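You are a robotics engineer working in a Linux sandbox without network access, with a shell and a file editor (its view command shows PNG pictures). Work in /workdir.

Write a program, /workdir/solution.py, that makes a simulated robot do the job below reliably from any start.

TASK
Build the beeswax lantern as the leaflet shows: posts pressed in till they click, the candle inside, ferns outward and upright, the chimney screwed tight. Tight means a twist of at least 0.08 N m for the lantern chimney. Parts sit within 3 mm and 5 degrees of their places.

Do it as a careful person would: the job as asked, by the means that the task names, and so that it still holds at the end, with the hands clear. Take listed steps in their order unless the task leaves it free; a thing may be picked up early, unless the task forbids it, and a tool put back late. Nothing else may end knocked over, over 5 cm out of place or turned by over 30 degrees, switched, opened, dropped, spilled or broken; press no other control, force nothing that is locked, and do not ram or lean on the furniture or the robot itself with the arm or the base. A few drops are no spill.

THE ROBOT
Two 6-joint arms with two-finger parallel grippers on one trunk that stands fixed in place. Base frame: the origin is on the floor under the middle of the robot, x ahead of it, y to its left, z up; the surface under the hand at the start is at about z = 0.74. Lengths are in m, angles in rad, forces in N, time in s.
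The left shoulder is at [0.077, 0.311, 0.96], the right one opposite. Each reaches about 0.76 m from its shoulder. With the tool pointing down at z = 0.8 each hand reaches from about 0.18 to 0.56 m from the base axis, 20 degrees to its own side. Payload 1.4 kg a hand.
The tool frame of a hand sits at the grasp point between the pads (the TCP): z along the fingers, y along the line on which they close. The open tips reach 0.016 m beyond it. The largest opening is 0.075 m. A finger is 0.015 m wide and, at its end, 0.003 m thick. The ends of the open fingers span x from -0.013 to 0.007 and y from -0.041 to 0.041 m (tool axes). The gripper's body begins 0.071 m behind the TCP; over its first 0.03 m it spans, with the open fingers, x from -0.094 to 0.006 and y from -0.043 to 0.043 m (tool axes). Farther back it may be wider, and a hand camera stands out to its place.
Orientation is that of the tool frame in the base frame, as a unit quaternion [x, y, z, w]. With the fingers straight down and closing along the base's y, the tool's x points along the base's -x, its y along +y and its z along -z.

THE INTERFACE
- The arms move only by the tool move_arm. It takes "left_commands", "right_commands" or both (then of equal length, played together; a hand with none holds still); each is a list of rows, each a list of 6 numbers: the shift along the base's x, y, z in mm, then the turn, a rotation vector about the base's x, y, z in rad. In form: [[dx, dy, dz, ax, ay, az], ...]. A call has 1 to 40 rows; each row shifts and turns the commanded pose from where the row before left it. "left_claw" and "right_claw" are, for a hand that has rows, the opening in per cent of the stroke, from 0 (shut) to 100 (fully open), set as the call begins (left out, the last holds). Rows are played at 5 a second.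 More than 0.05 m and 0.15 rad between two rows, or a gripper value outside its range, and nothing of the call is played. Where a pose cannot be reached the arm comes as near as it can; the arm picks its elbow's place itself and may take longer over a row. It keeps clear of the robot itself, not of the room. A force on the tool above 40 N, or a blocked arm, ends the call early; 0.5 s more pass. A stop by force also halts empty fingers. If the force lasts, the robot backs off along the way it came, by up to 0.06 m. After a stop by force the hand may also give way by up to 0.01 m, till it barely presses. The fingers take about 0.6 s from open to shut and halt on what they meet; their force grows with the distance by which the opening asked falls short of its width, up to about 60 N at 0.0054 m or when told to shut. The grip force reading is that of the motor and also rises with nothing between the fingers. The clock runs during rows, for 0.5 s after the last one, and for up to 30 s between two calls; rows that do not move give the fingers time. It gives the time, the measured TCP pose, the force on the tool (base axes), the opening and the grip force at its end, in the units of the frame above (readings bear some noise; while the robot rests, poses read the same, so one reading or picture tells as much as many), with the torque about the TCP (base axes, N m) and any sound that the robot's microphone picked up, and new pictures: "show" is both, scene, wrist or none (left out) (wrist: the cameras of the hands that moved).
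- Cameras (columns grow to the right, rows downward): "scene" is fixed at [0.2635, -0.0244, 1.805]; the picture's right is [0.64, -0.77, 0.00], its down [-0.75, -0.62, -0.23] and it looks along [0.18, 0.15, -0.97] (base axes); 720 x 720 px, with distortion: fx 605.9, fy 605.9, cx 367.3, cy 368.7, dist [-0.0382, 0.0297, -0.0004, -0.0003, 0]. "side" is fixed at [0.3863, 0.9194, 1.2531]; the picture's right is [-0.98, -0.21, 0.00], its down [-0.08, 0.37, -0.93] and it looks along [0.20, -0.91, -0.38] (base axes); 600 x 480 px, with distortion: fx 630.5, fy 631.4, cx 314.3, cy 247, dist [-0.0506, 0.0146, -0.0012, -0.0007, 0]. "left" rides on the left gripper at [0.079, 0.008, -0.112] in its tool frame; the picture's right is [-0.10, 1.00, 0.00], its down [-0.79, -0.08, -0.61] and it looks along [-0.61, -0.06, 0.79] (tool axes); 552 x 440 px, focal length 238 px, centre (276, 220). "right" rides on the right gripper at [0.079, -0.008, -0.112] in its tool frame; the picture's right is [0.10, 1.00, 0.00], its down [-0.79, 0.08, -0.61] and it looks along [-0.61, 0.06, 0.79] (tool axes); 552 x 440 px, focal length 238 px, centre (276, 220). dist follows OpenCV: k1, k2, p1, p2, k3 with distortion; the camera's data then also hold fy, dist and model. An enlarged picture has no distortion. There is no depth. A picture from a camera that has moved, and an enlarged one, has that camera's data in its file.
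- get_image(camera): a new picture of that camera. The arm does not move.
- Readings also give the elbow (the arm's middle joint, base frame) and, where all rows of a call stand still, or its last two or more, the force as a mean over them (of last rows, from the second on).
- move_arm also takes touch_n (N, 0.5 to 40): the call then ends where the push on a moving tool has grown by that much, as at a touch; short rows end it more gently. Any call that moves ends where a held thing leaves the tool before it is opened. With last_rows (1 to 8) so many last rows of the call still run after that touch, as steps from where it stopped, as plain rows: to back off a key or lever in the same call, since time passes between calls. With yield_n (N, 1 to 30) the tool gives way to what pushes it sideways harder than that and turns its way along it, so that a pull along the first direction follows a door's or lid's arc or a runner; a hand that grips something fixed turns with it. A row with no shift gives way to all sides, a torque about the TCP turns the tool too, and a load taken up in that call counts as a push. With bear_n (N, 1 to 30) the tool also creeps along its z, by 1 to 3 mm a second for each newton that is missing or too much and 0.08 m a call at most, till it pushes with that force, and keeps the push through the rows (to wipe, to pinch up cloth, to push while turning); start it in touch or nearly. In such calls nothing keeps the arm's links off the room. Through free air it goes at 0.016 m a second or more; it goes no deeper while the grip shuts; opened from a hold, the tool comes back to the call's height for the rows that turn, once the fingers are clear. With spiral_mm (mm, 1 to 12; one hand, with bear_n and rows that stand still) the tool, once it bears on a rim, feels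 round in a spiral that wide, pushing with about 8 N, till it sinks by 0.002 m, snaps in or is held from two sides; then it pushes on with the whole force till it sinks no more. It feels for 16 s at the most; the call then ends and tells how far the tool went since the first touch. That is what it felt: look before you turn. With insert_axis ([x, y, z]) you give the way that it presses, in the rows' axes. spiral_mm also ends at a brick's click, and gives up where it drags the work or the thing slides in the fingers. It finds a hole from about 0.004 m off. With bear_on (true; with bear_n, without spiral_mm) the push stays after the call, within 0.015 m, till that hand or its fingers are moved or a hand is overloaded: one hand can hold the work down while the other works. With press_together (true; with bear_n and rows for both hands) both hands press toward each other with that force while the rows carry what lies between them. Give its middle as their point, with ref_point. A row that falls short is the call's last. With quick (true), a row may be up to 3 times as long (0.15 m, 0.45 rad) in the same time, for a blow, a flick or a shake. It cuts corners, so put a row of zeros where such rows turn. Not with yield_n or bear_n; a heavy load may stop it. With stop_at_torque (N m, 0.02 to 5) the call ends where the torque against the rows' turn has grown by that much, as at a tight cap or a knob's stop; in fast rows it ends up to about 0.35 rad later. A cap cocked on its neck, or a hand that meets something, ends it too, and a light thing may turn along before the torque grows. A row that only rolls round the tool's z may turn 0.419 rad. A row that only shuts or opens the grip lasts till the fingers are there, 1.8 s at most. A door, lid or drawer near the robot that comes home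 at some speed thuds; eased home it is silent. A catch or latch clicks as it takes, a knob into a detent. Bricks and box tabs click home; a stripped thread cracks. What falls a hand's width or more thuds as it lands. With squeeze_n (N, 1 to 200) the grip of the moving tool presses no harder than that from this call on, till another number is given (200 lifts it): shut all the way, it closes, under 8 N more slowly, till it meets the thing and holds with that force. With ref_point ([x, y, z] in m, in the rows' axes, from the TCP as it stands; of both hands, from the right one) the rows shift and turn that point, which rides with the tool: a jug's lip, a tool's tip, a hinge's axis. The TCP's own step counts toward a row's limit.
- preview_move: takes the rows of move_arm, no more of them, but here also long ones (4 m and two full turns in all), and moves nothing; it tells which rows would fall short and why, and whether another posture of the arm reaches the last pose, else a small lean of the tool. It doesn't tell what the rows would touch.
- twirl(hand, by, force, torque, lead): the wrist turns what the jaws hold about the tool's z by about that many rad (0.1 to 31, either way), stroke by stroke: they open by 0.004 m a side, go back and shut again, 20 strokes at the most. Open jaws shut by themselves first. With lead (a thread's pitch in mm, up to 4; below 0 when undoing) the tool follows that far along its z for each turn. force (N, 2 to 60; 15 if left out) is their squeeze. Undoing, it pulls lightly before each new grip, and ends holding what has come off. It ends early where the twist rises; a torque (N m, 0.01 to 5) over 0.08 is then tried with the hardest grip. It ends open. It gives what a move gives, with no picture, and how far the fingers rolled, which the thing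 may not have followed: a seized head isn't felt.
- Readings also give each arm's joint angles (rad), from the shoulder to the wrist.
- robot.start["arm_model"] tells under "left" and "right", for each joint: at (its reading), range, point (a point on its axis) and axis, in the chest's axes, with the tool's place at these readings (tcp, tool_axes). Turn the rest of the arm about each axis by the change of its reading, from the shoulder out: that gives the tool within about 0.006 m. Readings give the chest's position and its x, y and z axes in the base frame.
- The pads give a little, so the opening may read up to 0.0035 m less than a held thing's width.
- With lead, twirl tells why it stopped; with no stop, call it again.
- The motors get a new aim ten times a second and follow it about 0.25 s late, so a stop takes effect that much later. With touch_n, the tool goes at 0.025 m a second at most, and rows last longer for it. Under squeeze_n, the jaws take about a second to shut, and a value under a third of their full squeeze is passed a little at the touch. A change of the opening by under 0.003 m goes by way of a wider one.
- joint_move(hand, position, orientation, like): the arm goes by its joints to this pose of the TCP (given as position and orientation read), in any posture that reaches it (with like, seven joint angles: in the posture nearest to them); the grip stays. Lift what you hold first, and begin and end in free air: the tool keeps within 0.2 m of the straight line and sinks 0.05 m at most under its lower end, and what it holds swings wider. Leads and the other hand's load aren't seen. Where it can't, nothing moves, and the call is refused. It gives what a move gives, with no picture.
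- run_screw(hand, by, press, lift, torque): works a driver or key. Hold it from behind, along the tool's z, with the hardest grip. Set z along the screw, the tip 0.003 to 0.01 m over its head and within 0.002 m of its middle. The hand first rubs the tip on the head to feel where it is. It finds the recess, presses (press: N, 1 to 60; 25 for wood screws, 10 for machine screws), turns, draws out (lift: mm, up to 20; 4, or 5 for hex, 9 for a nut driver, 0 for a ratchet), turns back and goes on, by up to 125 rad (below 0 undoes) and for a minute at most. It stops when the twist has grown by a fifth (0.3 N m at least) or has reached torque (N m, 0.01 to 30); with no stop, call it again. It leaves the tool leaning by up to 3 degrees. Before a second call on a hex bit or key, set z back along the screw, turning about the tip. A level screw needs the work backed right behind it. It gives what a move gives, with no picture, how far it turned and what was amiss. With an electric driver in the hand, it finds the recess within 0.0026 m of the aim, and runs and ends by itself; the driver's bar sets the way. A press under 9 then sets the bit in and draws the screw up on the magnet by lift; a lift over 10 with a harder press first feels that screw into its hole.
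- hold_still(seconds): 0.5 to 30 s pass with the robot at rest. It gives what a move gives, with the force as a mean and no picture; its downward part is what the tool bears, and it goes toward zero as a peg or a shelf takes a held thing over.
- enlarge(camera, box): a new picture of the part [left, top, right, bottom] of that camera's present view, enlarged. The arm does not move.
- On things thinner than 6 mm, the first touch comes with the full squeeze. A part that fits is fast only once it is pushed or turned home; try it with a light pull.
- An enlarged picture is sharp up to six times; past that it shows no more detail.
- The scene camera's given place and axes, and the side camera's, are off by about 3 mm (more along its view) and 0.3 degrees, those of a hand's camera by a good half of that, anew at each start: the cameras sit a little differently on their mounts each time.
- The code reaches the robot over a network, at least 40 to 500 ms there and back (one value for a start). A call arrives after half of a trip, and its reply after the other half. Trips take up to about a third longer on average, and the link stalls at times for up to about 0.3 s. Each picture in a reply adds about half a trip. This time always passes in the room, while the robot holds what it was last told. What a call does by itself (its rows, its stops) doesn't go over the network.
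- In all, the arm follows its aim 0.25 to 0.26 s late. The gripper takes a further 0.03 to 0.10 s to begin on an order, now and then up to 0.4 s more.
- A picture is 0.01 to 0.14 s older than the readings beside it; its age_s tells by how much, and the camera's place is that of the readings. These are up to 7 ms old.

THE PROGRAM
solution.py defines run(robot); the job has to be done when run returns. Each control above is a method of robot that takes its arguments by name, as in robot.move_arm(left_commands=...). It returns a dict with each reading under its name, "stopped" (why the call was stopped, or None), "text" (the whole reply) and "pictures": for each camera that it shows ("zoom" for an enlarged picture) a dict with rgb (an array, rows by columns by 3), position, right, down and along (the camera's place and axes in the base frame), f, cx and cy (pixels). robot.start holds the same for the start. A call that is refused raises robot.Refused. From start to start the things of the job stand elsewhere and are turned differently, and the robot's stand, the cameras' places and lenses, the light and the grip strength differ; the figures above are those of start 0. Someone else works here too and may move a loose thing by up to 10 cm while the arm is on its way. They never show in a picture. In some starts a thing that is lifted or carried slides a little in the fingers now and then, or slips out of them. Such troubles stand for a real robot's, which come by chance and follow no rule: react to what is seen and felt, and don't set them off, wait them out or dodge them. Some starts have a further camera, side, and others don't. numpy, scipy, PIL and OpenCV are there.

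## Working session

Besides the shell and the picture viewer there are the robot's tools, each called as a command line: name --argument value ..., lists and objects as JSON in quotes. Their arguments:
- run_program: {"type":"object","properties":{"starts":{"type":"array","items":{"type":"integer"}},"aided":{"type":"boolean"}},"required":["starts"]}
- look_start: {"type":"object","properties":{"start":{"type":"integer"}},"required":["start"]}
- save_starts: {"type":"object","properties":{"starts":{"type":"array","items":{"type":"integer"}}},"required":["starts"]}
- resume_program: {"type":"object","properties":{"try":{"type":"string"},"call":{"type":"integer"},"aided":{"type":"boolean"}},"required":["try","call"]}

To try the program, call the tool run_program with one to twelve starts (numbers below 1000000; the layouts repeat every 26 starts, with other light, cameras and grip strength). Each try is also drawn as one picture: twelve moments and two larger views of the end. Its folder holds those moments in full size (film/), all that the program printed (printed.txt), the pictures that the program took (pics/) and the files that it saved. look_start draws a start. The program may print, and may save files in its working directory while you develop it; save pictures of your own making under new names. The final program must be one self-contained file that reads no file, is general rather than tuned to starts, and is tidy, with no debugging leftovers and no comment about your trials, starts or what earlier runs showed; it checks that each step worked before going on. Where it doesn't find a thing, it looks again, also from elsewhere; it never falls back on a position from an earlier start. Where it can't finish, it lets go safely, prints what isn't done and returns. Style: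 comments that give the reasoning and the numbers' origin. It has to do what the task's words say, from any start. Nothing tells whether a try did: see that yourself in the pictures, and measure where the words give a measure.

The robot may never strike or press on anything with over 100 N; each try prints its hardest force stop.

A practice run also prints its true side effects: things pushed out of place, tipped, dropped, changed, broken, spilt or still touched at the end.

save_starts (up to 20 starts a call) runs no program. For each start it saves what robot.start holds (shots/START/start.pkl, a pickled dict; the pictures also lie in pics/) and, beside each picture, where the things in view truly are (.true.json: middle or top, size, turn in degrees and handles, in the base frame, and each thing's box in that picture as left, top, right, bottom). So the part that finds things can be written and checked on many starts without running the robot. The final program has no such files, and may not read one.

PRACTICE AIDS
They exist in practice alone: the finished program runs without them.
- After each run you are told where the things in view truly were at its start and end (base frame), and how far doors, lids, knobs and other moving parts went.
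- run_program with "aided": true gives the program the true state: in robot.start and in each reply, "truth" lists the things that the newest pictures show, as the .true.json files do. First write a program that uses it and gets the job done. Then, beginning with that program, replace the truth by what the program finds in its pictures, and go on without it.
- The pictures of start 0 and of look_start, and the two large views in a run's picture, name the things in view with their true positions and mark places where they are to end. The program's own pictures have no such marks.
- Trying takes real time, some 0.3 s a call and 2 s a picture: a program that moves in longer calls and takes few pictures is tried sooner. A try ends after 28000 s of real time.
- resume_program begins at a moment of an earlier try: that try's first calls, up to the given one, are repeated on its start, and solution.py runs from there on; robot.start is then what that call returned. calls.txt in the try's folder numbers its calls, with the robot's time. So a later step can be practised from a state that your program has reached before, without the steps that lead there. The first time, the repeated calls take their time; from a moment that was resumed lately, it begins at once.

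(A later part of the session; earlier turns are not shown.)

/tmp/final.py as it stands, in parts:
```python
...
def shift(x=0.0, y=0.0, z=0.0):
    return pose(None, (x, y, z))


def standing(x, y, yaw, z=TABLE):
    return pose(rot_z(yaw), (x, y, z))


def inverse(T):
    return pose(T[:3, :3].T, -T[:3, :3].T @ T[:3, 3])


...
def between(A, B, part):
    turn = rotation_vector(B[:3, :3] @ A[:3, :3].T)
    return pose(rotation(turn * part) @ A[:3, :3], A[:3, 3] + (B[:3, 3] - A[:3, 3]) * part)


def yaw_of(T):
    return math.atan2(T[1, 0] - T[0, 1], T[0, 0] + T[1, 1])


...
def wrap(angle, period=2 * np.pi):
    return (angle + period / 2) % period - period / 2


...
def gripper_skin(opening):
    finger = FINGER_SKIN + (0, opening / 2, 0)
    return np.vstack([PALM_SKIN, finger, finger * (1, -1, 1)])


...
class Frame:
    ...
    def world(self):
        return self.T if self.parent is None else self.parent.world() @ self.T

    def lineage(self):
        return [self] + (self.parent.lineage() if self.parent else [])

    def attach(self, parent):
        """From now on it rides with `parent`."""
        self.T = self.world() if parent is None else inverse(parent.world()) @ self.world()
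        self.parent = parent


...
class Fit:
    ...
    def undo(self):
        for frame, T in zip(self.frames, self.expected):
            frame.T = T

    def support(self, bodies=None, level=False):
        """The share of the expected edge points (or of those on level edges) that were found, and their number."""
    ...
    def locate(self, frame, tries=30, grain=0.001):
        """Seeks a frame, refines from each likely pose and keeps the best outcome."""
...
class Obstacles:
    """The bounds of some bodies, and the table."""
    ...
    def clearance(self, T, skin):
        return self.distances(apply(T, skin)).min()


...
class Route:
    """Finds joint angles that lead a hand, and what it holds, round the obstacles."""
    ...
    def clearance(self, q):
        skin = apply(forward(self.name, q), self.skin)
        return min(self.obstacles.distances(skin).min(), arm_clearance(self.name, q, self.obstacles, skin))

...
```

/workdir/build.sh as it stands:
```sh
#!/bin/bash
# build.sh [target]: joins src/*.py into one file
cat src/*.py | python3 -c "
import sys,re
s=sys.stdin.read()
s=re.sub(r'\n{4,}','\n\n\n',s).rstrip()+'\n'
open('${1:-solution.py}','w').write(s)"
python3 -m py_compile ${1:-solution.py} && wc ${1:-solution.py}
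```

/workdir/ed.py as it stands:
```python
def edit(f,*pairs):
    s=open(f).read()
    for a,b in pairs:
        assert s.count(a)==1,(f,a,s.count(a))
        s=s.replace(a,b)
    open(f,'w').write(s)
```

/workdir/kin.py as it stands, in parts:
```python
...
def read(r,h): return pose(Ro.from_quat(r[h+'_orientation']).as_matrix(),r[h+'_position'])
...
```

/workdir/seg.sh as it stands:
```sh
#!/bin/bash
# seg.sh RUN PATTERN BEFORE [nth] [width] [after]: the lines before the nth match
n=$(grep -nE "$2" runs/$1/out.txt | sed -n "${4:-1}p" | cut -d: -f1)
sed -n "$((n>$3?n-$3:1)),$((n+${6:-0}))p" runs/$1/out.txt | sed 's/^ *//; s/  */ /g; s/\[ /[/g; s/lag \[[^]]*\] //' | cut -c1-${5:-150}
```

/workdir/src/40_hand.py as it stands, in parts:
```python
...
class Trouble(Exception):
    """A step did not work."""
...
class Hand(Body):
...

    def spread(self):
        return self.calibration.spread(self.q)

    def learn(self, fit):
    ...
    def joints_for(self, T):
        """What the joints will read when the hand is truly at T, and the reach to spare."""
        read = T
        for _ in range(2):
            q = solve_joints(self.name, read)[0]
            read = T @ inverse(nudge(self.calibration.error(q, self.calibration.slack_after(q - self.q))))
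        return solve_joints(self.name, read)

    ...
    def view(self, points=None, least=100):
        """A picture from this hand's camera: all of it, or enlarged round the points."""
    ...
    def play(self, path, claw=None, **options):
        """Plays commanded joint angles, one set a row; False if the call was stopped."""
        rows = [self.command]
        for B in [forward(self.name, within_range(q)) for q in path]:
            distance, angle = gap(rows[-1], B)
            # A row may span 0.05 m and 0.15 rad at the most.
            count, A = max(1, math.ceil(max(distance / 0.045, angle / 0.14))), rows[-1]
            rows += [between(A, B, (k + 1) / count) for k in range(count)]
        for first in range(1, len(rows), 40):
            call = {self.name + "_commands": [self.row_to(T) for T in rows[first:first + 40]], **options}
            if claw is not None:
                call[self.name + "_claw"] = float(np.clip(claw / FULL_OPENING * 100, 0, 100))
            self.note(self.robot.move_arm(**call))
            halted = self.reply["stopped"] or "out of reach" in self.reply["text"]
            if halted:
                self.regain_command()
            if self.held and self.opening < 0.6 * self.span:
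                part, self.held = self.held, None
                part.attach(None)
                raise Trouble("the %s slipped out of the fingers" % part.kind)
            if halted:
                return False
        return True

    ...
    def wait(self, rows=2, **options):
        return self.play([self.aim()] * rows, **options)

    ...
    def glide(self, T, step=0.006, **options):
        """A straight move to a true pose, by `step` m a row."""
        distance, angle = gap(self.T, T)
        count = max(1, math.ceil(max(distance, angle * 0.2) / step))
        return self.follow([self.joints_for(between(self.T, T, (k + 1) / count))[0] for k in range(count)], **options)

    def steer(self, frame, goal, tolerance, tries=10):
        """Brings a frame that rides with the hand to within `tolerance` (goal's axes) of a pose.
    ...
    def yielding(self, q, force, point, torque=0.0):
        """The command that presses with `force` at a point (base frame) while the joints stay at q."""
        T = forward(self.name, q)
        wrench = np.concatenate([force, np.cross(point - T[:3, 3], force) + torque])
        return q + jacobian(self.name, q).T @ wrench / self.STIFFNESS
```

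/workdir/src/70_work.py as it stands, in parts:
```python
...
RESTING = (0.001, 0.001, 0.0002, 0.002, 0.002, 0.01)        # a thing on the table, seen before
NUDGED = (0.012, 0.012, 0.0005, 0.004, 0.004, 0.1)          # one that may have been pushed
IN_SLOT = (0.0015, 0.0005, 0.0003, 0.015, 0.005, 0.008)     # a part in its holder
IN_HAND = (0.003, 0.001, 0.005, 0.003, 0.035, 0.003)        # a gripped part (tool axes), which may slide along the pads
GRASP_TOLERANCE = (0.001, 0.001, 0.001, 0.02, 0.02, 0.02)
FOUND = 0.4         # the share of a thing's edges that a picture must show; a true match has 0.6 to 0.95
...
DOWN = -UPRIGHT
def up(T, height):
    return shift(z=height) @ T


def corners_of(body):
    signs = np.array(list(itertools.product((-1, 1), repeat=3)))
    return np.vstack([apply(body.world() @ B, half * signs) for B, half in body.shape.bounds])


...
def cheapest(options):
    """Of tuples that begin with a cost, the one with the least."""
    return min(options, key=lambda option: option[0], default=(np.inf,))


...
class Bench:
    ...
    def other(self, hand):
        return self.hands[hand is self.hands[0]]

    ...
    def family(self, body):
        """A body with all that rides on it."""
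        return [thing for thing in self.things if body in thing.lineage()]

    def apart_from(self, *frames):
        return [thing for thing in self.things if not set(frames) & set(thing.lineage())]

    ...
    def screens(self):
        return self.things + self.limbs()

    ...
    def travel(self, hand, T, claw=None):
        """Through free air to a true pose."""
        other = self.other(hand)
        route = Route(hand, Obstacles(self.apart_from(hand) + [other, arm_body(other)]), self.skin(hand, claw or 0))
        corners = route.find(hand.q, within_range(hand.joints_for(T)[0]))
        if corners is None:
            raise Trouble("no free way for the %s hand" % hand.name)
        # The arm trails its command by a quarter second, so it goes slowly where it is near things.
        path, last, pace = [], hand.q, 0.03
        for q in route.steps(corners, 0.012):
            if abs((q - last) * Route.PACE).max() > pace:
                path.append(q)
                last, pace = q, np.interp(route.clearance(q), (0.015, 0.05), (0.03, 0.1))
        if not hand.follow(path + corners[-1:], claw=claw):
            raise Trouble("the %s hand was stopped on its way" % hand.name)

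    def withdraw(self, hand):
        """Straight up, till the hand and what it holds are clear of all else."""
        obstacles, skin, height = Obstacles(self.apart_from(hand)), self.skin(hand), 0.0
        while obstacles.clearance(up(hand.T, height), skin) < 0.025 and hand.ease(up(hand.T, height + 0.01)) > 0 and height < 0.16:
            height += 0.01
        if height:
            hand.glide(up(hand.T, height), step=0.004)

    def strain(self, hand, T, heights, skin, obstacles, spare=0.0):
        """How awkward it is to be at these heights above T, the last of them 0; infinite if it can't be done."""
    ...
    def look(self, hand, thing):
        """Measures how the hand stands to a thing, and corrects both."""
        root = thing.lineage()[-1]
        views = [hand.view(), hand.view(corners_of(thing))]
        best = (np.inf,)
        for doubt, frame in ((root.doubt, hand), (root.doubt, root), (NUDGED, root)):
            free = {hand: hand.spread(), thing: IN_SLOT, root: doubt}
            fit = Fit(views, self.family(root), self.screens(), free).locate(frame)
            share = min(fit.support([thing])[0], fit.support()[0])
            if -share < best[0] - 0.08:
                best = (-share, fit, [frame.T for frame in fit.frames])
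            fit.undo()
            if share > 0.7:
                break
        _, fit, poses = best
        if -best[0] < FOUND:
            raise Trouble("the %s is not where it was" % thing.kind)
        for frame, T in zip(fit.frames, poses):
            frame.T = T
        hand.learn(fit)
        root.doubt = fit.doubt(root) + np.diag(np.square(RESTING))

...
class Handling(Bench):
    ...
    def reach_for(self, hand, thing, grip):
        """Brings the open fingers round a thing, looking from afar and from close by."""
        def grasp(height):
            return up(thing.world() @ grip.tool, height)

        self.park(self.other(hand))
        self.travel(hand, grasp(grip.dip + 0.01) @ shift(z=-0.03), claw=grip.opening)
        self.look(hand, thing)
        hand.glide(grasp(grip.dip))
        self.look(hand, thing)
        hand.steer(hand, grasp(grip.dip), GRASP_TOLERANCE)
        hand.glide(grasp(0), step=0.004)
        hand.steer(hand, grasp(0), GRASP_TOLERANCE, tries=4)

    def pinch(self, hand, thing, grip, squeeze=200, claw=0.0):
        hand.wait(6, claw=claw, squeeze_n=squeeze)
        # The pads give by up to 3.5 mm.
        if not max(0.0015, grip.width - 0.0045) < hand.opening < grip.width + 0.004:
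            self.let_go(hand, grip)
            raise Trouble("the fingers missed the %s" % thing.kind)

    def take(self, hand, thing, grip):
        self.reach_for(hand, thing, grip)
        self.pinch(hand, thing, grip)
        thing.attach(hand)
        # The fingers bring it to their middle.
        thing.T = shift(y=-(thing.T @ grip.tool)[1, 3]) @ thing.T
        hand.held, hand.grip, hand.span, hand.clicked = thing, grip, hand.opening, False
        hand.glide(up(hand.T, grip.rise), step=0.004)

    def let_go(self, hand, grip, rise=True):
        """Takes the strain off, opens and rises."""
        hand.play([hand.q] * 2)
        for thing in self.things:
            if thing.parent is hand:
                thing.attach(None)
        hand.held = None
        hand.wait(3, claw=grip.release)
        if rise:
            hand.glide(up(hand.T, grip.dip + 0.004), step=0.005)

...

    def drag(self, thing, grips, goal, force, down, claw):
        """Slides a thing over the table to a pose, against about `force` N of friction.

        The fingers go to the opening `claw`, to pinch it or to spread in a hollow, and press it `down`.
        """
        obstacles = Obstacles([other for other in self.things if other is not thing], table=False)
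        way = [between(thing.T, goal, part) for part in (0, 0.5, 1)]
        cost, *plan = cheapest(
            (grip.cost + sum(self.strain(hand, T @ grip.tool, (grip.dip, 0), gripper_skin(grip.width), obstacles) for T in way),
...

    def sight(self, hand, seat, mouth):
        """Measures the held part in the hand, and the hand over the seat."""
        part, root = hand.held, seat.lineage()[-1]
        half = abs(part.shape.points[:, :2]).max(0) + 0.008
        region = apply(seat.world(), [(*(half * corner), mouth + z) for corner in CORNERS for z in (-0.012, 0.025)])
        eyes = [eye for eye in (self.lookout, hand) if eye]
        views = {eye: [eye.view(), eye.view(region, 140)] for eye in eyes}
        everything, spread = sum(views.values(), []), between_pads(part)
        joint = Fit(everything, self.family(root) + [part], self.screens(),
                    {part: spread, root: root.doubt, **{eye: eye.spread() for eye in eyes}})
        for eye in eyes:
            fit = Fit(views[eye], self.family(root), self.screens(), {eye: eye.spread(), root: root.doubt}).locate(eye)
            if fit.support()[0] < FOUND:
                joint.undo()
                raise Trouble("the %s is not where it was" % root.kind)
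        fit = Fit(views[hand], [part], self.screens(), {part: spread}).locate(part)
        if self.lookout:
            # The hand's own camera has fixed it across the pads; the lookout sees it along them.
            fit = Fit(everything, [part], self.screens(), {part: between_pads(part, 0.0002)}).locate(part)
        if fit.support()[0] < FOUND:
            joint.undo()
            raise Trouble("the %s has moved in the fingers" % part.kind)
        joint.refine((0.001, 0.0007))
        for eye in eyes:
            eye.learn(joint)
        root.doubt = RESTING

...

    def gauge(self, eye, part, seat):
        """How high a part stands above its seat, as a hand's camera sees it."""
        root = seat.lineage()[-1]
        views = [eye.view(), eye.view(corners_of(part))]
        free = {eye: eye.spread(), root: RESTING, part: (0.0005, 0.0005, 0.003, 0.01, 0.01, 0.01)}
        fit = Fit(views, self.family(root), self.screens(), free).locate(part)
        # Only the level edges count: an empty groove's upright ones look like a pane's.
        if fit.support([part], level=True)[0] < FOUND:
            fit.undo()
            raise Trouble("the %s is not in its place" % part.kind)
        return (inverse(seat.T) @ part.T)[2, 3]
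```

View /workdir/v/a.jpg

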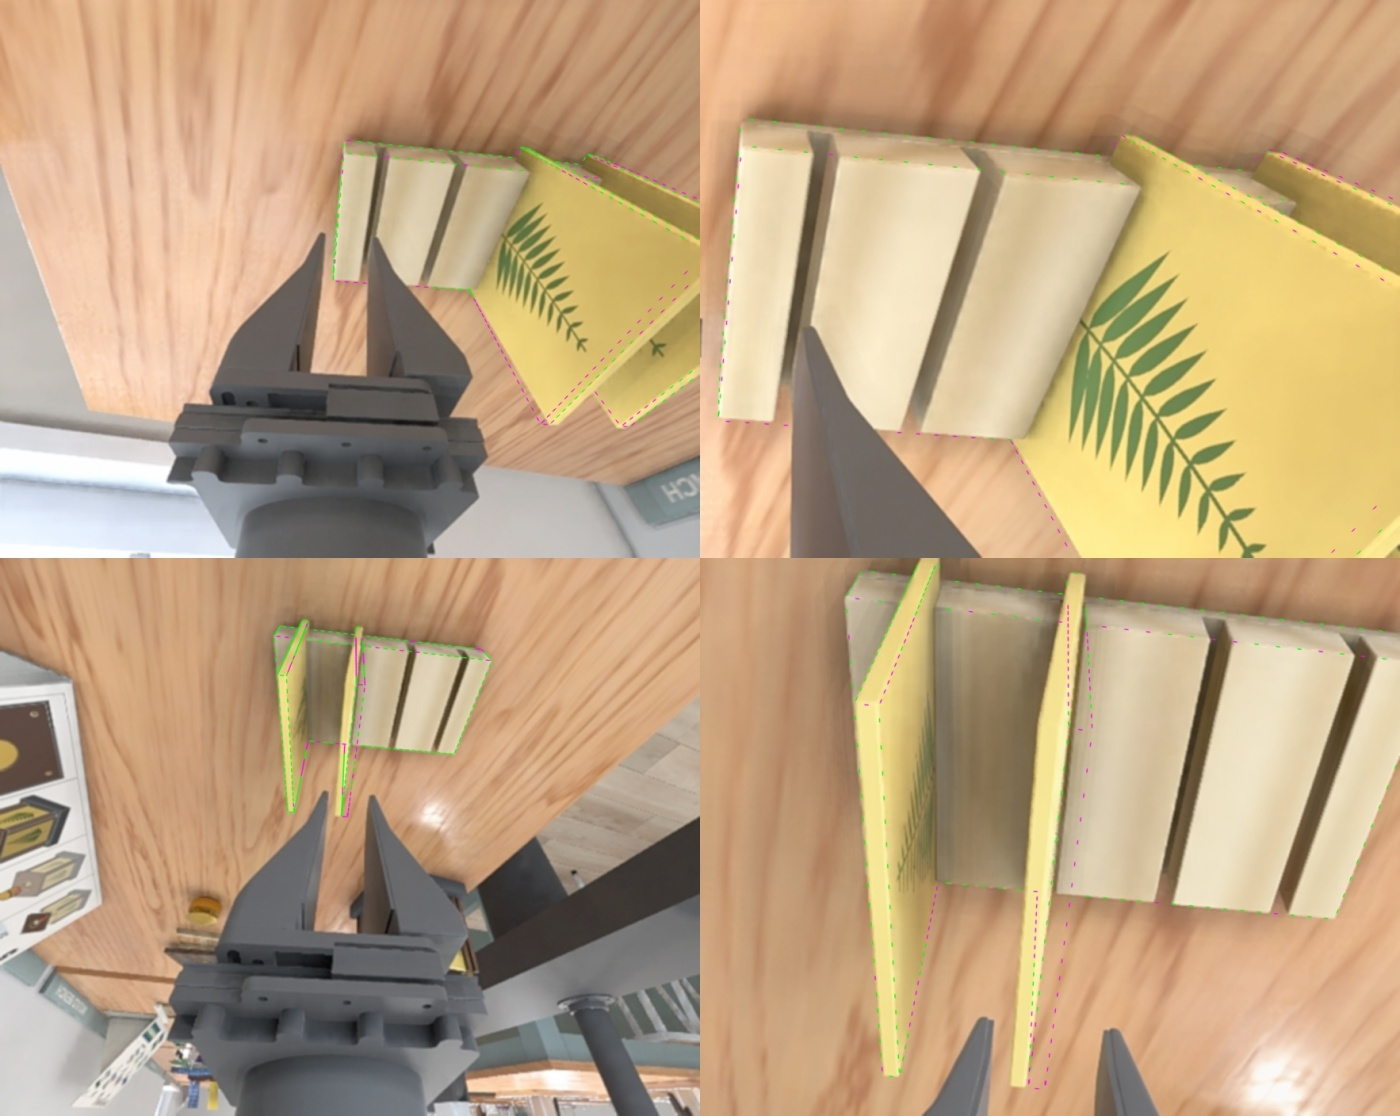

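```bash
cd /workdir && for r in 028_start126 028_start110 028_start117 028_start105; do echo == $r; grep -A3 "> gauge" runs/$r/out.txt | grep -E "gauge|fit|= |TROUBLE" | sed 's/^ *//' | awk '/gauge/{printf "\n%s ",$2} /^fit/{sub(/.*locate/,""); sub(/\|.*/,""); printf "%s",$0} /^=/{printf " %s",$0} /TROUBLE/{printf " TROUBLE"}'; echo; done | cut -c1-140
```

```text
== 028_start126

gauge(right,post,.)  base 0.78/166 post 0.90/240  = 0.0001
gauge(right,post,.)  base 0.86/247 post 0.94/388  = 0.0001
gauge(right,post,.)  base 0.76/101 post 0.84/481  = 0.0005
gauge(right,post,.)  base 0.64/116 post 0.84/604  = -0.0002
gauge(left,candle,.)  base 0.77/112 candle 0.97/123 post 0.79/435  = 0.0002
gauge(left,pane,.)  base 0.00/0 candle 0.85/103 post 0.76/545 pane 0.65/68  = 0.0004
gauge(left,pane,.)  base 0.00/0 candle 0.92/65 post 0.84/392 pane 0.43/139  = -0.0
== 028_start110

gauge(right,post,.)  base 0.70/196 post 0.90/154  TROUBLE
gauge(right,post,.)  base 0.85/250 post 0.89/386  = -0.0001
gauge(right,post,.)  base 0.84/68 post 0.81/501  = -0.0002
gauge(right,post,.)  base 0.90/113 post 0.87/622  = 0.0005
gauge(left,candle,.)  base 0.81/117 candle 0.98/119 post 0.76/408  = 0.0002
gauge(left,pane,.)  base 0.00/0 candle 0.98/53 post 0.88/465 pane 0.76/68  = 0.0001
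== 028_start117

gauge(right,post,.)  base 0.67/261 post 0.84/240  = 0.0002
gauge(right,post,.)  base 0.83/250 post 0.91/374  = 0.0002
gauge(right,post,.)  base 0.76/106 post 0.80/493  = 0.0008
gauge(right,post,.)  base 0.67/109 post 0.89/634  = -0.0001
gauge(right,candle,.)  base 0.65/116 candle 0.70/122 post 0.82/427  = 0.0004
gauge(left,pane,.)  base 0.00/0 candle 0.91/68 post 0.74/448 pane 0.71/68  = 0.0003
gauge(left,pane,.)  base 0.50/2 candle 0.00/0 post 0.80/433 pane 0.82/96  = -0.0001
== 028_start105
```

```bash
cd /workdir && ./seg.sh 028_start117 "> insert\(right,.,0.11" 0 1 170 70
```

```text
> insert(right,.,0.11,(0.0006,0.0004,0.0012,0.025,0.014,0.006),0.028) #324
> travel(right,[329 -112 997]) #324
#325 r [327.7 -112.9 997. ] F [2.1 2.2 0.5] w 0.0038 54.8 
> vantage(left,[334 -113 877],.,.,.,0.75) #325
> travel(left,[327 -1 946]) #325
#326 l claw 0.075 [324. 0.7 944.2] F [0.4 0.9 0.5] w 0.0748 0.1 
= True
> sight(right,.,0.11) #326
fit 105 locate base 1.00/5 candle 0.58/31 post 0.77/420 | hand [0.0, 0.6, -0.6, -3.0, -0.5, 2.7] base [0.5, -0.6, -0.0, -0.4, 0.2, -8.8]
fit 106 locate base 0.91/182 candle 0.70/140 post 0.81/586 | hand [-0.8, 0.1, 0.8, 0.6, -0.9, 0.9] base [0.0, -0.5, 0.0, 0.3, 0.1, 5.0]
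fit 107 locate pane 0.87/152 | pane [-0.7, -0.3, -1.2, -2.4, 9.4, -3.6]
fit 108 locate pane 0.92/257 | pane [-0.7, -0.3, 3.4, -1.3, -3.6, -3.6]
fit 109 refine base 0.90/187 candle 0.63/171 post 0.79/1006 pane 0.92/258 | pane [-1.6, -0.4, 2.1, -1.2, 6.6, -3.3] base [0.7, -1.1, 0.0, 0.2, 0.3, -3.1] hand [0.1, 0.6, 
off [-0.9 -0.4 139.5 3.6 5.4 0.7]
#331 r [327.5 -114.7 978.3] F [1.9 0.2 0.3] w 0.0038 55.2 
steer True 1 [0.3 -0.8 0.3 -8.5 9.5 -0.2]
> sight(right,.,0.11) #332
fit 110 locate base 1.00/5 candle 0.42/31 post 0.77/426 | hand [0.0, -0.2, 0.2, -0.4, -0.2, 0.1] base [-0.4, 0.3, 0.1, -0.6, -0.1, -5.6]
fit 111 locate base 0.92/185 candle 0.70/140 post 0.80/568 | hand [-0.2, -0.1, 0.2, -0.5, -1.0, 0.7] base [-0.1, -0.5, 0.0, -0.3, -0.5, 6.7]
fit 112 locate pane 0.90/156 | pane [0.9, -0.0, -2.9, -2.2, 1.5, -4.0]
fit 113 locate pane 0.93/269 | pane [-0.8, -0.3, 3.0, -1.1, -1.5, -4.3]
fit 114 refine base 0.91/190 candle 0.63/171 post 0.78/989 pane 0.93/269 | pane [0.0, -0.1, 0.0, -1.0, 0.8, -3.9] base [-0.2, -0.1, 0.0, -0.4, -0.7, 1.2] hand [-0.3, -0.3
off [0. -1.6 115.5 -7. 8.1 -2.1]
steer True 3 [-0.6 -0. -0.6 -18.3 12.5 2.5]
steer False 1 [0.3 -0.5 0.5 -18.8 8.1 1.1]
> sink(right,.) #340
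#341 r [328.3 -112.1 955.9] F [2. 2. 0.9] w 0.0038 55.2 
#342 r [328. -112.4 945.6] F [0.4 1.4 -0.1] w 0.0038 54.9 
#343 r [327.5 -113. 929.3] F [-0.1 -0.8 0.2] w 0.0038 54.9 
#344 r [327.7 -112. 906.8] F [0.2 -0.5 0.9] w 0.0038 55.1 
#345 r [328.1 -112.5 883.6] F [0.2 0.5 0.1] w 0.0038 54.7 
#346 r [328. -112.5 859.3] F [-0.2 0. 1.6] w 0.0038 55.2 
= True
> press(right,.,3) #346
#347 r [327.7 -112.8 856.9] F [-0.3 -0.2 2.4] w 0.0038 54.8 
off [-0.7 -0.8 0.2 -1.1 2.5 1. ]
#348 r [328.1 -112.6 856.9] F [0.4 0.6 1. ] w 0.0038 55.3 
> sight(right,.,0.11) #348
fit 115 locate base 0.00/0 candle 0.44/34 post 0.74/354 | base [-0.6, 0.5, 0.0, -0.6, 0.3, -4.9]
fit 116 locate base 0.90/169 candle 0.77/132 post 0.80/511 | hand [0.1, 0.2, -0.2, 0.6, -0.2, 0.2] base [0.2, 0.2, -0.0, -0.2, 0.4, 4.3]
fit 117 locate pane 0.69/24 | pane [0.4, -0.0, 0.0, -0.0, 7.7, -0.2]
fit 118 locate pane 0.76/60 | pane [1.8, 0.1, -0.6, 0.1, -9.4, -0.7]
fit 119 refine base 0.91/169 candle 0.71/166 post 0.76/869 pane 0.76/60 | pane [2.1, 0.2, -0.6, 0.5, -1.1, -0.2] base [-0.4, 0.6, 0.0, -0.4, 0.4, -3.1] hand [-0.0, -0.1, 
off [1.1 -0.4 0.2 0.7 -1.8 5.2]
> let_go(right,grip(tilt 10)) #352
#353 r [327.9 -112.2 857.7] F [-0.9 0.5 0.4] w 0.0038 54.6 
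#354 r claw 0.013 [327.9 -112.2 857.7] F [0.3 0.2 0.6] w 0.0136 0.1 
#355 r [328. -113.3 899.3] F [-0.1 0.6 -0.7] w 0.0136 0.0 
> gauge(left,pane,.) #355
fit 120 locate base 0.00/0 candle 0.91/68 post 0.74/448 pane 0.71/68 | hand [-0.1, -0.0, 0.1, -0.4, -1.0, 0.8] base [-0.9, -0.4, -0.2, -3.3, 2.5, -0.1] pane [-0.0, -0.0, 
= 0.0003
#358 l [322.9 1.4 943. ] F [-1.2 0.2 0.9] w 0.0748 0.2 
CHECKPOINT 8 358 00:14:38
> attempt(.) #358
> mount_pane() #358
> mount(pane,.,0.11,(0.0006,0.0004,0.0012,0.025,0.014,0.006),(3)) #358
> fetch(pane,.,.,0.138) #358
> take(right,pane,grip(tilt 10)) #358
> reach_for(right,pane,grip(tilt 10)) #358
> travel(left,[166 527 1020]) #358
#359 l [164.2 526.1 1022. ] F [0. 0.5 -0.5] w 0.0748 0.0 
> travel(right,[524 -167 916]) #359
#360 r claw 0.020 [526.5 -164.4 916.5] F [0. -0.1 0.3] w 0.0198 0.2 
> look(right,pane) #360
fit 121 locate pane holder 0.80/131 pane 0.77/555 | hand [0.1, 0.0, 0.3, 0.5, -0.6, -0.4] pane [-0.1, -0.1, -0.1, 2.4, 0.3, 3.1] pane holder [-0.1, -0.0, 0.0, -0.5, -0.4,
#363 r [522.4 -163. 875.3] F [3.7 1. 0.1] w 0.0198 0.1 
> look(right,pane) #363
fit 122 locate pane holder 0.76/126 pane 0.73/563 | hand [0.1, 0.1, 0.4, -0.7, -0.7, 0.1] pane [-0.2, -0.0, -0.1, 1.0, -1.9, 1.9] pane holder [-0.0, 0.3, 0.1, 0.5, -0.7, 
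steer False 10 [-0.1 0.3 -1.7 -2.9 -2.8 -0.5]
#376 r [522.1 -162.6 838.2] F [-0.3 1. 1.1] w 0.0198 0.1 
steer True 2 [0.3 -0.1 0.4 0.7 -5.1 -1.2]
```

```bash
cd /workdir && for r in 028_start126 028_start110 028_start117; do echo == $r; awk '/> insert\(.*0\.11,/{on=1; print "INSERT"} /> press/{on=0} on && /^ *(steer|off|> sink|= (True|False)|!!)/' runs/$r/out.txt | sed 's/^ *//; s/  */ /g; s/\[ /[/g' | head -75 | cut -c1-70; done | awk '{printf "%s%s",$0,(NR%2?"  ||  ":"\n")}'
```

```text
== 028_start126  ||  INSERT
= True  ||  off [-0.9 0.7 137.3 4.9 12.6 4. ]
steer True 1 [0.1 0.4 -2.2 10.9 8.2 1.2]  ||  off [-0.8 1.4 113.1 10.2 11.4 -0.2]
steer False 6 [-1.5 1.8 -0.3 23.1 9.6 -3. ]  ||  steer False 1 [-0.6 0.7 5.3 19.8 7. -1.9]
steer True 6 [-0.2 -0.4 -0.5 13.8 3.6 4.8]  ||  steer False 1 [-0.1 -0.4 6.3 9.3 -0.6 2.1]
steer False 4 [-1.2 1.3 -1.8 6.7 -4.6 -2.4]  ||  off [-0.7 1.2 114.4 4.1 -4. -5.3]
steer True 2 [-0.1 0.2 -0.8 9. -2. 1.4]  ||  steer False 1 [-0.3 0.5 4.8 16.2 3.5 1.3]
steer True 1 [-0.2 0.1 -0.7 12.9 1.3 1.3]  ||  steer False 1 [0.1 -0.1 5.4 8.4 -2.7 1.5]
steer True 3 [0.7 -0. -0.3 -5.7 -9.2 4.3]  ||  off [0.4 0.7 115.5 -6.3 -9.2 4. ]
steer False 6 [-0.7 0.6 -0. 1.9 -5.8 1.5]  ||  steer False 1 [-0.4 0.3 4.4 5.1 -3.3 1.5]
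steer True 5 [0.5 -0. -1.1 2.1 -2. 1.4]  ||  steer True 1 [-0.4 0. -1.1 13.2 9.8 0.8]
> sink(right,.) #462  ||  = True
INSERT  ||  = True
off [-0.8 -0.3 137.9 6.9 6.9 -2.9]  ||  steer True 1 [-1.1 -0.8 -1.8 0.2 7.5 -0.3]
off [-1.5 -1.5 113.1 0.8 9.7 -0.6]  ||  steer False 6 [-0. -1.2 -0.5 -0.9 3.2 0.9]
steer False 1 [1.1 0.6 5.1 5.4 -0.7 1.3]  ||  steer True 5 [0. -0.2 -0.6 6. -0.9 -3.6]
steer False 1 [-0.1 -0.4 -0.1 -4.9 11.8 2.2]  ||  > sink(right,.) #520
= True  ||  INSERT
= True  ||  off [3.9 0.1 130. -7.2 -12.2 -1.1]
steer True 2 [-0.3 -0.5 -0.8 -12. 13.7 -0.9]  ||  off [-0.9 -1.2 114.1 -12.4 14.6 -2.3]
steer False 6 [0. 0.1 -0.6 -11.5 17.9 2.2]  ||  steer False 1 [0.6 0.6 5.1 -0. 4.1 2.6]
steer True 5 [-0. -0.3 0. -0.2 1.1 0.8]  ||  steer False 1 [0.6 0.5 4.9 8.4 -8.1 -4.8]
steer True 3 [0.9 0.6 0. 10.9 -11.6 1.3]  ||  off [0.5 0.5 114.8 12.4 -12.5 1.3]
steer True 1 [-0.3 0.1 -0.8 7.3 -3.2 1.5]  ||  steer False 1 [0.1 0.1 -1.2 -4. 9.8 0.9]
> sink(right,.) #572  ||  = True
== 028_start110  ||  INSERT
= True  ||  off [-1. 0.4 137.3 -1.2 6.9 -3.1]
steer True 4 [-0.1 0.4 -0.2 8.9 8.5 -1.3]  ||  off [0.2 0.8 115.6 9.1 6.7 -1.8]
steer True 3 [-0.6 0.4 -0.6 18.4 6.9 -0.1]  ||  steer False 1 [-0.2 -0.3 -1.9 16.9 5.4 0. ]
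> sink(right,.) #396  ||  = True
INSERT  ||  = True
off [4. -0.6 141. 11.8 -8.4 -6.7]  ||  steer True 1 [-0.3 -0.5 -0.8 -13. 12.8 -4.7]
off [-0.6 -0.1 113.8 -12.8 11.7 -1.9]  ||  steer True 2 [0.2 0.2 0. -23.5 4.4 -4.3]
steer False 1 [0.1 -0.1 -1.2 -23. 3.5 -4.5]  ||  > sink(right,.) #428
= False  ||  steer True 1 [0.2 -0. -0.2 6. -10.3 5.1]
off [0.5 0. 110.3 3.2 -11.7 2.5]  ||  steer True 5 [-0.2 -0.2 -0.5 6.1 -13.3 1.4]
steer False 1 [-0.2 -0.5 -0.4 -3.8 -2.8 3.2]  ||  > sink(right,.) #446
= False  ||  steer True 1 [0.2 0.7 1.7 14.6 -13.7 3.4]
off [0.4 0.8 109.7 11.4 -10.2 5. ]  ||  steer True 3 [-0.2 -0.3 -0.5 18.6 -8.1 0.3]
steer False 1 [0.2 -0.8 -0.6 6.9 5.9 -0.9]  ||  > sink(right,.) #462
= True  ||  INSERT
= True  ||  off [-2.2 0.9 127.9 7. 25. -13.5]
steer False 4 [-0.8 1.2 1.4 12.9 3.2 -5. ]  ||  off [-0.4 2.1 110.8 13.9 -1.1 -3.3]
steer False 6 [-0.2 0.4 -1.4 10.9 0.2 2. ]  ||  steer True 1 [0.3 0.2 0.1 19.5 5.5 2.1]
> sink(right,.) #515  ||  = True
INSERT  ||  = True
off [0.6 1.1 128.6 1.7 13.2 -5.5]  ||  steer False 4 [-1.7 1.4 -1.9 15.2 9.9 -3.2]
off [-0.6 1.7 112.6 14.5 10.1 -3.2]  ||  steer False 6 [0.4 0.9 -0.5 13.2 4.6 0. ]
steer False 1 [1.1 0.9 5.4 12.1 1.3 0.5]  ||  steer False 6 [0. 1.6 -1.3 11.8 -0.6 -0.1]
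steer False 1 [1.3 -1.5 4.4 5.4 -1.8 -4.6]  ||  steer True 4 [0. 0.3 -0.3 1. -6.7 -0.3]
off [0.2 0.4 114.8 0.5 -8.6 -0.2]  ||  steer True 1 [0.4 -0.1 0.2 4.6 -6.2 -0.1]
steer False 1 [0.6 -0.3 3.9 9.4 -2.6 -0.1]  ||  steer False 6 [1.1 -1.6 -1.1 3.2 -8.9 -2.4]
steer False 1 [0.4 -0.7 4.2 8.7 -4.6 -2.5]  ||  steer True 2 [0.6 0.5 1.8 -0.9 -19.1 4.5]
off [2.2 1.1 117. -0.8 -17.4 5.2]  ||  steer True 2 [-0.4 0. 0.6 2.8 -8.2 -3.5]
steer False 1 [-0.4 0.1 3.3 11.4 -5.9 3.6]  ||  steer False 6 [-1.1 1. -0.8 8.2 -3.3 -3.1]
steer False 1 [0.7 -1.6 2.4 6.5 -4.2 -3.2]  ||  > sink(right,.) #595
= True  ||  INSERT
= True  ||  off [3.9 -0. 143.3 13.4 -10.2 -3.6]
steer False 4 [1. -0.6 9.7 2.5 -10.2 -4.7]  ||  off [0.9 1.5 120.7 -1.4 0.3 -6.5]
steer False 6 [2. 0.6 6.8 12.7 -9.2 -5.7]  ||  steer False 1 [1.5 -0.4 13.2 -5. -21.9 -7.3]
steer False 4 [0.6 2. -0.6 -28.4 -9.9 -3.7]  ||  off [1.9 1.2 111.8 -33.9 -16.3 -2.3]
steer False 6 [-0. 0.1 -1.3 -30.3 -17.1 -6.8]  ||  steer True 1 [-0.2 -0.1 -0.7 -22.1 -9.4 -1.2]
> sink(right,.) #652  ||  = True
== 028_start117  ||  INSERT
= True  ||  off [-0.9 -0.4 139.5 3.6 5.4 0.7]
steer True 1 [0.3 -0.8 0.3 -8.5 9.5 -0.2]  ||  off [0. -1.6 115.5 -7. 8.1 -2.1]
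steer True 3 [-0.6 -0. -0.6 -18.3 12.5 2.5]  ||  steer False 1 [0.3 -0.5 0.5 -18.8 8.1 1.1]
> sink(right,.) #340  ||  = True
INSERT  ||  = True
off [3.7 -2.9 138.7 2.9 -5.7 -5.5]  ||  steer True 2 [0.4 -0.4 -1. -3.1 -3.3 -2.3]
off [-0.3 -2.1 114.4 -3.3 2. 0.3]  ||  steer False 6 [0.7 -0.7 0.1 -4.6 -10.9 -0.6]
steer False 1 [-1.6 1.7 5.2 5.4 -1.1 -0.7]  ||  steer False 6 [-1.4 1. -1. 4.9 1.7 -0.5]
steer False 1 [-1.4 1. 5.2 1.3 -3.1 -0.7]  ||  steer True 2 [-0.4 0.1 1.5 9.1 7.2 -0.6]
off [-0.1 -0.1 117.2 10. 9.5 -1.9]  ||  steer True 2 [-0.5 -0.4 -0.3 -4.2 -0.5 0.9]
steer False 1 [-0.8 0.3 4.8 2.2 5.8 0.9]  ||  steer False 6 [0.2 -0.4 0.4 4.8 9. 2. ]
steer False 1 [0.9 -0.6 -0.3 -8.1 -8.3 4.4]  ||  > sink(right,.) #424
= True  ||  INSERT
= True  ||  off [0.7 -4. 133.7 -8.9 5.2 4.1]
steer True 3 [0.2 -0.7 -0.2 -13. -9.9 -0.7]  ||  off [0.4 -1.9 114.8 -12.2 -8.6 -0.5]
steer False 6 [-0.4 -0.7 0.2 -32.7 1.4 0.8]  ||  steer False 1 [-0.4 0.3 4.7 -26.7 4.3 0.6]
steer True 6 [0.2 -0.4 -1.1 -17.6 -3.1 1.4]  ||  steer False 1 [-1.3 0.2 4.4 -12.4 6.7 2. ]
steer True 3 [0.6 -0.2 -0. -5.8 10.3 -0.7]  ||  off [1. -0.7 115.3 -3.6 11.2 -3.4]
steer False 6 [-0.1 -1.4 -0.9 -15. 9. 1.3]  ||  steer False 1 [-0.3 -1.2 4.9 -16.2 7.5 0.9]
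steer False 6 [0.9 -0.3 -1. -6.6 3.1 -0.4]  ||  steer False 1 [0.3 0.1 4.5 -6.6 3.1 -0.4]
steer True 1 [0.9 -0.5 0.5 -1.1 10.3 -2.1]  ||  off [1.8 -1.8 115.1 -1.2 9.7 -0.6]
steer True 1 [0.6 0.1 1. -2.1 4.7 5.3]  ||  steer False 1 [0.3 -0.1 4.2 -10. -4. -1.9]
steer True 4 [-0.3 -0.1 -0.8 -11.8 5. 0.7]  ||  steer False 1 [-0.2 -0.1 4.6 -16.3 -0.3 1.1]
steer True 2 [0. 0.4 2. -0.3 8.8 -0.4]  ||  off [0.5 0.1 117.1 0.1 8. -1.1]
steer True 4 [0.2 -0.1 -0.3 -11.7 2. 0.4]  ||  steer False 1 [-0.7 0.5 5.1 -8.7 5.9 0.6]
steer True 3 [-0.2 0.2 0.1 -9.3 5.8 0.1]  ||  steer False 1 [-0.6 0.5 5. -14.9 -1.3 -0.2]
steer True 2 [-0.6 0.3 1.2 -10. 2.5 -0.1]  ||  off [-0.9 -0.4 116.6 -7.5 6.8 0. ]
steer True 1 [-0.1 -0.1 0.1 -17.2 -5.7 -0.4]  ||  steer False 1 [-0.7 0.4 5.2 -13. -0.2 -0.2]
steer False 6 [0.7 1. 1.2 -3.8 3.6 4.4]  ||  steer True 1 [0.4 -0.1 -0. -20.1 -9.5 1.6]
> sink(right,.) #534  ||  = True
INSERT  ||  = True
off [-0.8 -3.6 133.9 -11.2 7.5 2.8]  ||  steer False 4 [-0.3 -1.2 -0.1 -16. -8. 1. ]
off [-0.2 -2.3 114.8 -14. -7.3 -0. ]  ||  steer True 2 [-0.5 -0.2 -0.3 -16.4 -13.5 2.1]
steer False 1 [-0.8 -1. 4.9 -12.5 1.3 2.2]  ||  steer True 4 [-0.4 0. 0.1 -4. 2.6 -4.1]
steer False 1 [1.4 -1. -1. -6.9 -2.3 -2.4]  ||  > sink(right,.) #576
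= True  ||  
```

```bash
cd /workdir && for r in 028_start126 028_start110 028_start117 028_start105 027_start7; do echo == $r; grep -E "TROUBLE|CHECKPOINT|FIND|> drag" runs/$r/out.txt | sed 's/^ *//' | uniq | head -14 | cut -c1-70 | paste -sd'|' ; done; ./seg.sh 028_start126 "TROUBLE" 14 1 150 12
```

```text
== 028_start126
FIND base 0.93 [443 -19 740] -100|FIND roof 0.89 [647 345 745] -76|FIND candle 0.81 [ 486 -179  740] -90|FIND chimney 0.69 [639  84 740] -90|FIND pane holder 0.86 [ 497 -347  740] -58|FIND post holder 0.72 [455 190 740] -71|FIND roof rest 0.39 [237 599 740] -90|CHECKPOINT 1 14 23:58:00|> drag(base,.,[318 -60 740]) #14|!! TROUBLE the base is not where it was|FIND base 0.95 [488 -58 740] -98|FIND roof rest 0.39 [238 599 740] -90|> drag(base,.,[318 -60 740]) #19|!! TROUBLE the base is not where it was
== 028_start110
FIND base 0.73 [459  -2 740] -104|FIND roof 0.88 [753 218 744] -66|FIND candle 0.69 [ 489 -187  740] -90|FIND chimney 0.56 [ 595 -144  740] -90|FIND pane holder 0.79 [ 480 -388  740] -79|FIND post holder 0.62 [479 195 740] -69|FIND roof rest 0.83 [605 256 740] -90|CHECKPOINT 1 14 23:58:28|> drag(base,.,[305 -45 740]) #14|!! TROUBLE the base is not where it was|FIND base 0.86 [359 -20 740] -96|> drag(base,.,[305 -45 740]) #37|CHECKPOINT 2 56 00:01:01|!! TROUBLE the post is not home
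== 028_start117
FIND base 0.85 [445  39 740] -102|FIND roof 0.91 [668 258 743] -126|FIND candle 0.81 [751  24 740] -90|FIND chimney 0.66 [375 202 740] -90|FIND pane holder 0.7 [ 541 -152  740] -79|FIND post holder 0.53 [526 244 740] -82|FIND roof rest 0.38 [187 128 740] -90|CHECKPOINT 1 14 23:58:32|> drag(base,.,[330 -60 740]) #14|CHECKPOINT 2 39 23:59:48|CHECKPOINT 3 87 00:02:55|CHECKPOINT 4 134 00:05:26|CHECKPOINT 5 187 00:07:26|CHECKPOINT 6 242 00:09:22
== 028_start105
FIND base 0.94 [567  95 740] -112|FIND roof 0.7 [737 370 747] -108|FIND candle 0.79 [599 -54 740] -90|FIND chimney 0.68 [364 110 740] -90|FIND pane holder 0.81 [ 460 -240  740] -74|FIND post holder 0.68 [427 356 740] -78|FIND roof rest 0.84 [606 401 740] -90|CHECKPOINT 1 14 23:58:37|> drag(base,.,[365 -90 740]) #14|!! TROUBLE the fingers missed the base|> drag(base,.,[305 -45 740]) #52|!! TROUBLE the fingers missed the base|> drag(base,.,[305 -45 740]) #74|!! TROUBLE the fingers missed the base
== 027_start7
FIND base 0.96 [399 -46 740] -50|FIND roof 0.84 [576 280 746] -83|FIND candle 0.69 [ 482 -481  740] -90|FIND chimney 0.57 [ 387 -194  740] -90|FIND pane holder 0.82 [ 469 -367  740] -92|FIND post holder 0.74 [360 218 740] -105|FIND roof rest 0.27 [207 587 740] -90|CHECKPOINT 1 14|> drag(base,.,[305 -45 740]) #14|CHECKPOINT 2 32|CHECKPOINT 3 106|CHECKPOINT 4 144|!! TROUBLE a post does not hold|FIND chimney 0.63 [ 383 -195  740] -90
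> travel(right,[166 -527 1020]) #12
#13 r [166.8 -526.3 1019.6] F [0. -1. 1.8] w 0.0747 0.1 
#14 l [164.4 526.8 1021. ] F [1.2 3. 0.9] w 0.0748 0.0 
CHECKPOINT 1 14 23:58:00
> attempt(.) #14
> bring_base() #14
> drag(base,.,[318 -60 740]) #14
> reach_for(right,base,grip(tilt 12)) #14
> travel(right,[439 -23 827]) #14
#15 r claw 0.020 [435.9 -20.1 827.6] F [-4. -2.8 1. ] w 0.02 0.0 
> look(right,base) #15
fit 3 locate base 0.10/386 | hand [6.8, 6.2, 2.8, 2.9, 3.9, 10.8] base [-0.4, 7.9, 0.2, 0.5, 0.7, 8.6]
fit 4 locate base 0.10/387 | hand [6.1, 6.0, 1.7, 5.9, 0.9, 21.2] base [-0.2, 7.3, 0.1, -0.1, -0.3, 23.8]
fit 5 locate base 0.33/356 | hand [0.6, 2.4, 1.0, -14.3, 2.7, -9.1] base [17.9, 25.7, 0.1, 4.8, -2.2, 21.1]
!! TROUBLE the base is not where it was
!! TROUBLE the base is not where it was
!! TROUBLE the base is not where it was
!! TROUBLE the base is not where it was
> withdraw(left) #17
> withdraw(right) #17
> survey() #17
> travel(right,[166 -527 1020]) #17
#18 r [164.9 -526.6 1020.4] F [1.8 -0.9 1.6] w 0.02 0.1 
MATCH base 0.14 [451 -27 740] -98
MATCH roof 0.9 [647 346 744] -77
MATCH candle 0.83 [486 -179 740] -90
MATCH chimney 0.69 [639 84 740] -90
```

```bash
cd /workdir
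python3 - <<'EOF'
from ed import edit
edit('src/70_work.py',
("""IN_SLOT = (0.0015, 0.0005, 0.0003, 0.015, 0.005, 0.008)     # a part in its holder
""","""IN_SLOT = {"post": (0.0007, 0.0007, 0.0003, 0.015, 0.015, 0.015),       # a part in its holder,
           "pane": (0.0015, 0.0005, 0.0003, 0.04, 0.003, 0.008)}        # where it has room to lean
"""),
("""        root = thing.lineage()[-1]
        views = [hand.view(), hand.view(corners_of(thing))]
        best = (np.inf,)
        for doubt, frame in ((root.doubt, hand), (root.doubt, root), (NUDGED, root)):
            free = {hand: hand.spread(), thing: IN_SLOT, root: doubt}
            fit = Fit(views, self.family(root), self.screens(), free).locate(frame)
            share = min(fit.support([thing])[0], fit.support()[0])
""","""        root = thing.lineage()[-1]
        views = [hand.view(), hand.view(corners_of(thing))]
        loose = {part: IN_SLOT[part.kind] for part in self.family(root) if part is not root and root.kind in PITCH}
        best = (np.inf,)
        for doubt, frame in ((root.doubt, hand), (root.doubt, root), (NUDGED, root)):
            fit = Fit(views, self.family(root), self.screens(), {hand: hand.spread(), root: doubt, **loose}).locate(frame)
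            for part in loose:
                if fit.support([part])[0] < 0.6 and fit.support([part])[1] > 20:
                    fit.locate(part)
            share = min(fit.support([thing])[0], fit.support()[0])
"""),
("""        other = self.other(hand)
        route = Route(""","""        other = self.other(hand)
        if Obstacles(self.apart_from(hand)).clearance(hand.T, self.skin(hand)) < 0.004:
            self.withdraw(hand)
        route = Route("""),
("""        def grasp(height):
            return up(thing.world() @ grip.tool, height)
""","""        def grasp(height, aside=0.0):
            return up(thing.world() @ grip.tool @ shift(y=aside), height)
"""),
("""        hand.steer(hand, grasp(grip.dip), GRASP_TOLERANCE)
        hand.glide(grasp(0), step=0.004)
        hand.steer(hand, grasp(0), GRASP_TOLERANCE, tries=4)
""","""        # The camera's mount is 1.5 mm in doubt; a fingertip that has to enter a slot may land beside it.
        for aside in (0, 0.0013, -0.0013, 0.0026, -0.0026):
            hand.steer(hand, grasp(grip.dip, aside), GRASP_TOLERANCE, tries=6)
            hand.glide(grasp(0, aside), step=0.004)
            if hand.T[2, 3] < grasp(0.006)[2, 3]:
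                hand.steer(hand, grasp(0, aside), GRASP_TOLERANCE, tries=4)
                return
            hand.glide(grasp(grip.dip, aside))
        raise Trouble("the fingers do not get round the %s" % thing.kind)
"""),
("GRASP_TOLERANCE = (0.001, 0.001, 0.001, 0.02, 0.02, 0.02)","GRASP_TOLERANCE = (0.0012, 0.0008, 0.0015, 0.02, 0.02, 0.02)"),
)
s=open('src/70_work.py').read()
a=s.index("    def drag(self"); b=s.index("    def sight(self")
s=s[:a]+'''    def hold_for(self, thing, grips, goal):
        """The easiest hold by which an empty hand can slide a thing to a pose: its cost, the hand and the grip."""
        obstacles = Obstacles([other for other in self.things if other is not thing], table=False)
        best = (np.inf,)
        for hand, grip in itertools.product(self.hands, grips):
            cost, skin = np.inf if hand.held else grip.cost, gripper_skin(grip.width)
            for part in (0, 1, 0.5):
                if cost < best[0]:
                    cost += self.strain(hand, between(thing.T, goal, part) @ grip.tool, (grip.dip, 0), skin, obstacles)
            best = cheapest([best, (cost, hand, grip)])
        return best

    def drag(self, thing, grips, goal, force, down, pinched=True):
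        """Slides a thing over the table toward a pose, against about `force` N of friction.

        The fingertips press it `down` and pinch it, or else take it along by friction alone.
        Where no one hold serves all the way, it goes a part of it.
        """
        for goal in [between(thing.T, goal, part) for part in (1, 0.6, 0.3)]:
            cost, *plan = self.hold_for(thing, grips, goal)
            if cost < np.inf:
                break
        else:
            raise Trouble("the %s can't be drawn nearer" % thing.kind)
        hand, grip = plan
        self.reach_for(hand, thing, grip)
        hand.play([hand.yielding(hand.q, DOWN * down, hand.T[:3, 3])] * 2)
        if pinched:
            self.pinch(hand, thing, grip)
        level = thing.T[2, 3]
        hand.hold(thing, grip)
        for _ in range(4):
            now = thing.world()
            way, turn = goal[:2, 3] - now[:2, 3], wrap(yaw_of(goal) - yaw_of(now))
            if norm(way) < 0.008 and abs(turn) < 5 * DEG:
                break
            count = max(3, math.ceil(max(norm(way) / 0.005, abs(turn) / 0.035)))
            # The friction, at a mean radius of 0.053 m, is shared between sliding and turning.
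            drive = np.append(way, 0.053 * turn) / math.hypot(norm(way), 0.053 * turn) * force
            path = []
            for k in range(count + 1):
                T = standing(*now[:2, 3] + way * k / count, yaw_of(now) + turn * k / count, level)
                push = drive * min(1, (k + 1) / 4)
                path.append(hand.yielding(hand.joints_for(T @ inverse(thing.T))[0], (push[0], push[1], -down), T[:3, 3],
                                          UPRIGHT * 0.053 * push[2]))
            hand.play(path + path[-1:])
            force *= 1.2
        self.let_go(hand, grip)
        thing.T, thing.doubt = standing(*thing.T[:2, 3], yaw_of(thing.T), level), NUDGED
        self.withdraw(hand)
        self.look(hand, thing)

'''+s[b:]
a=s.index("    def gauge(self")
s=s[:a]+'''    def gauge(self, eyes, part, seat):
        """How high a part stands above its seat, as these hands' cameras see it; infinite if it isn't there."""
        root = seat.lineage()[-1]
        views = [view for eye in eyes for view in (eye.view(), eye.view(corners_of(part)))]
        free = {root: RESTING, part: (0.0005, 0.0005, 0.003, 0.01, 0.01, 0.01), **{eye: eye.spread() for eye in eyes}}
        fit = Fit(views, self.family(root), self.screens(), free).locate(part)
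        # The level edges have to be there too: an empty groove's upright ones look like a pane's.
        if min(fit.support([part])[0], fit.support([part], level=True)[0] + 0.1) < FOUND:
            fit.undo()
            return np.inf
        return (inverse(seat.T) @ part.T)[2, 3]
'''
open('src/70_work.py','w').write(s)
edit('src/70_work.py',
("""        thing.attach(hand)
        # The fingers bring it to their middle.
        thing.T = shift(y=-(thing.T @ grip.tool)[1, 3]) @ thing.T
        hand.held, hand.grip, hand.span, hand.clicked = thing, grip, hand.opening, False
""","""        hand.hold(thing, grip)
        # The fingers bring it to their middle.
        thing.T = shift(y=-(thing.T @ grip.tool)[1, 3]) @ thing.T
"""),
("""        for thing in self.things:
            if thing.parent is hand:
                thing.attach(None)
        hand.held = None
""","""        hand.release()
"""),
("""    def pinch(self, hand, thing, grip, squeeze=200, claw=0.0):
        hand.wait(6, claw=claw, squeeze_n=squeeze)""","""    def pinch(self, hand, thing, grip, squeeze=200):
        hand.wait(6, claw=0.0, squeeze_n=squeeze)"""),
)
edit('src/40_hand.py',
("""                part, self.held = self.held, None
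                part.attach(None)
                raise Trouble("the %s slipped out of the fingers" % part.kind)
""","""                raise Trouble("the %s slipped out of the fingers" % self.release().kind)
"""),
("""    def spread(self):
        return self.calibration.spread(self.q)
""","""    def hold(self, thing, grip):
        thing.attach(self)
        self.held, self.grip, self.span, self.clicked = thing, grip, self.opening, False

    def release(self):
        thing, self.held = self.held, None
        if thing:
            thing.attach(None)
        return thing

    def spread(self):
        return self.calibration.spread(self.q)
"""))
EOF
grep -n "locate" src/*.py | cut -c1-160
```

```text
src/30_vision.py:307:    def locate(self, frame, tries=30, grain=0.001):
src/35_survey.py:96:        share, count = Fit([self.view], family, others, {thing: spread}).locate(thing, tries, 0.002).support()
src/70_work.py:232:            fit = Fit(views, self.family(root), self.screens(), {hand: hand.spread(), root: doubt, **loose}).locate(frame)
src/70_work.py:235:                    fit.locate(part)
src/70_work.py:437:            fit = Fit(views[eye], self.family(root), self.screens(), {eye: eye.spread(), root: root.doubt}).locate(eye)
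src/70_work.py:441:        fit = Fit(views[hand], [part], self.screens(), {part: spread}).locate(part)
src/70_work.py:444:            fit = Fit(everything, [part], self.screens(), {part: between_pads(part, 0.0002)}).locate(part)
src/70_work.py:512:        fit = Fit(views, self.family(root), self.screens(), free).locate(part)
```

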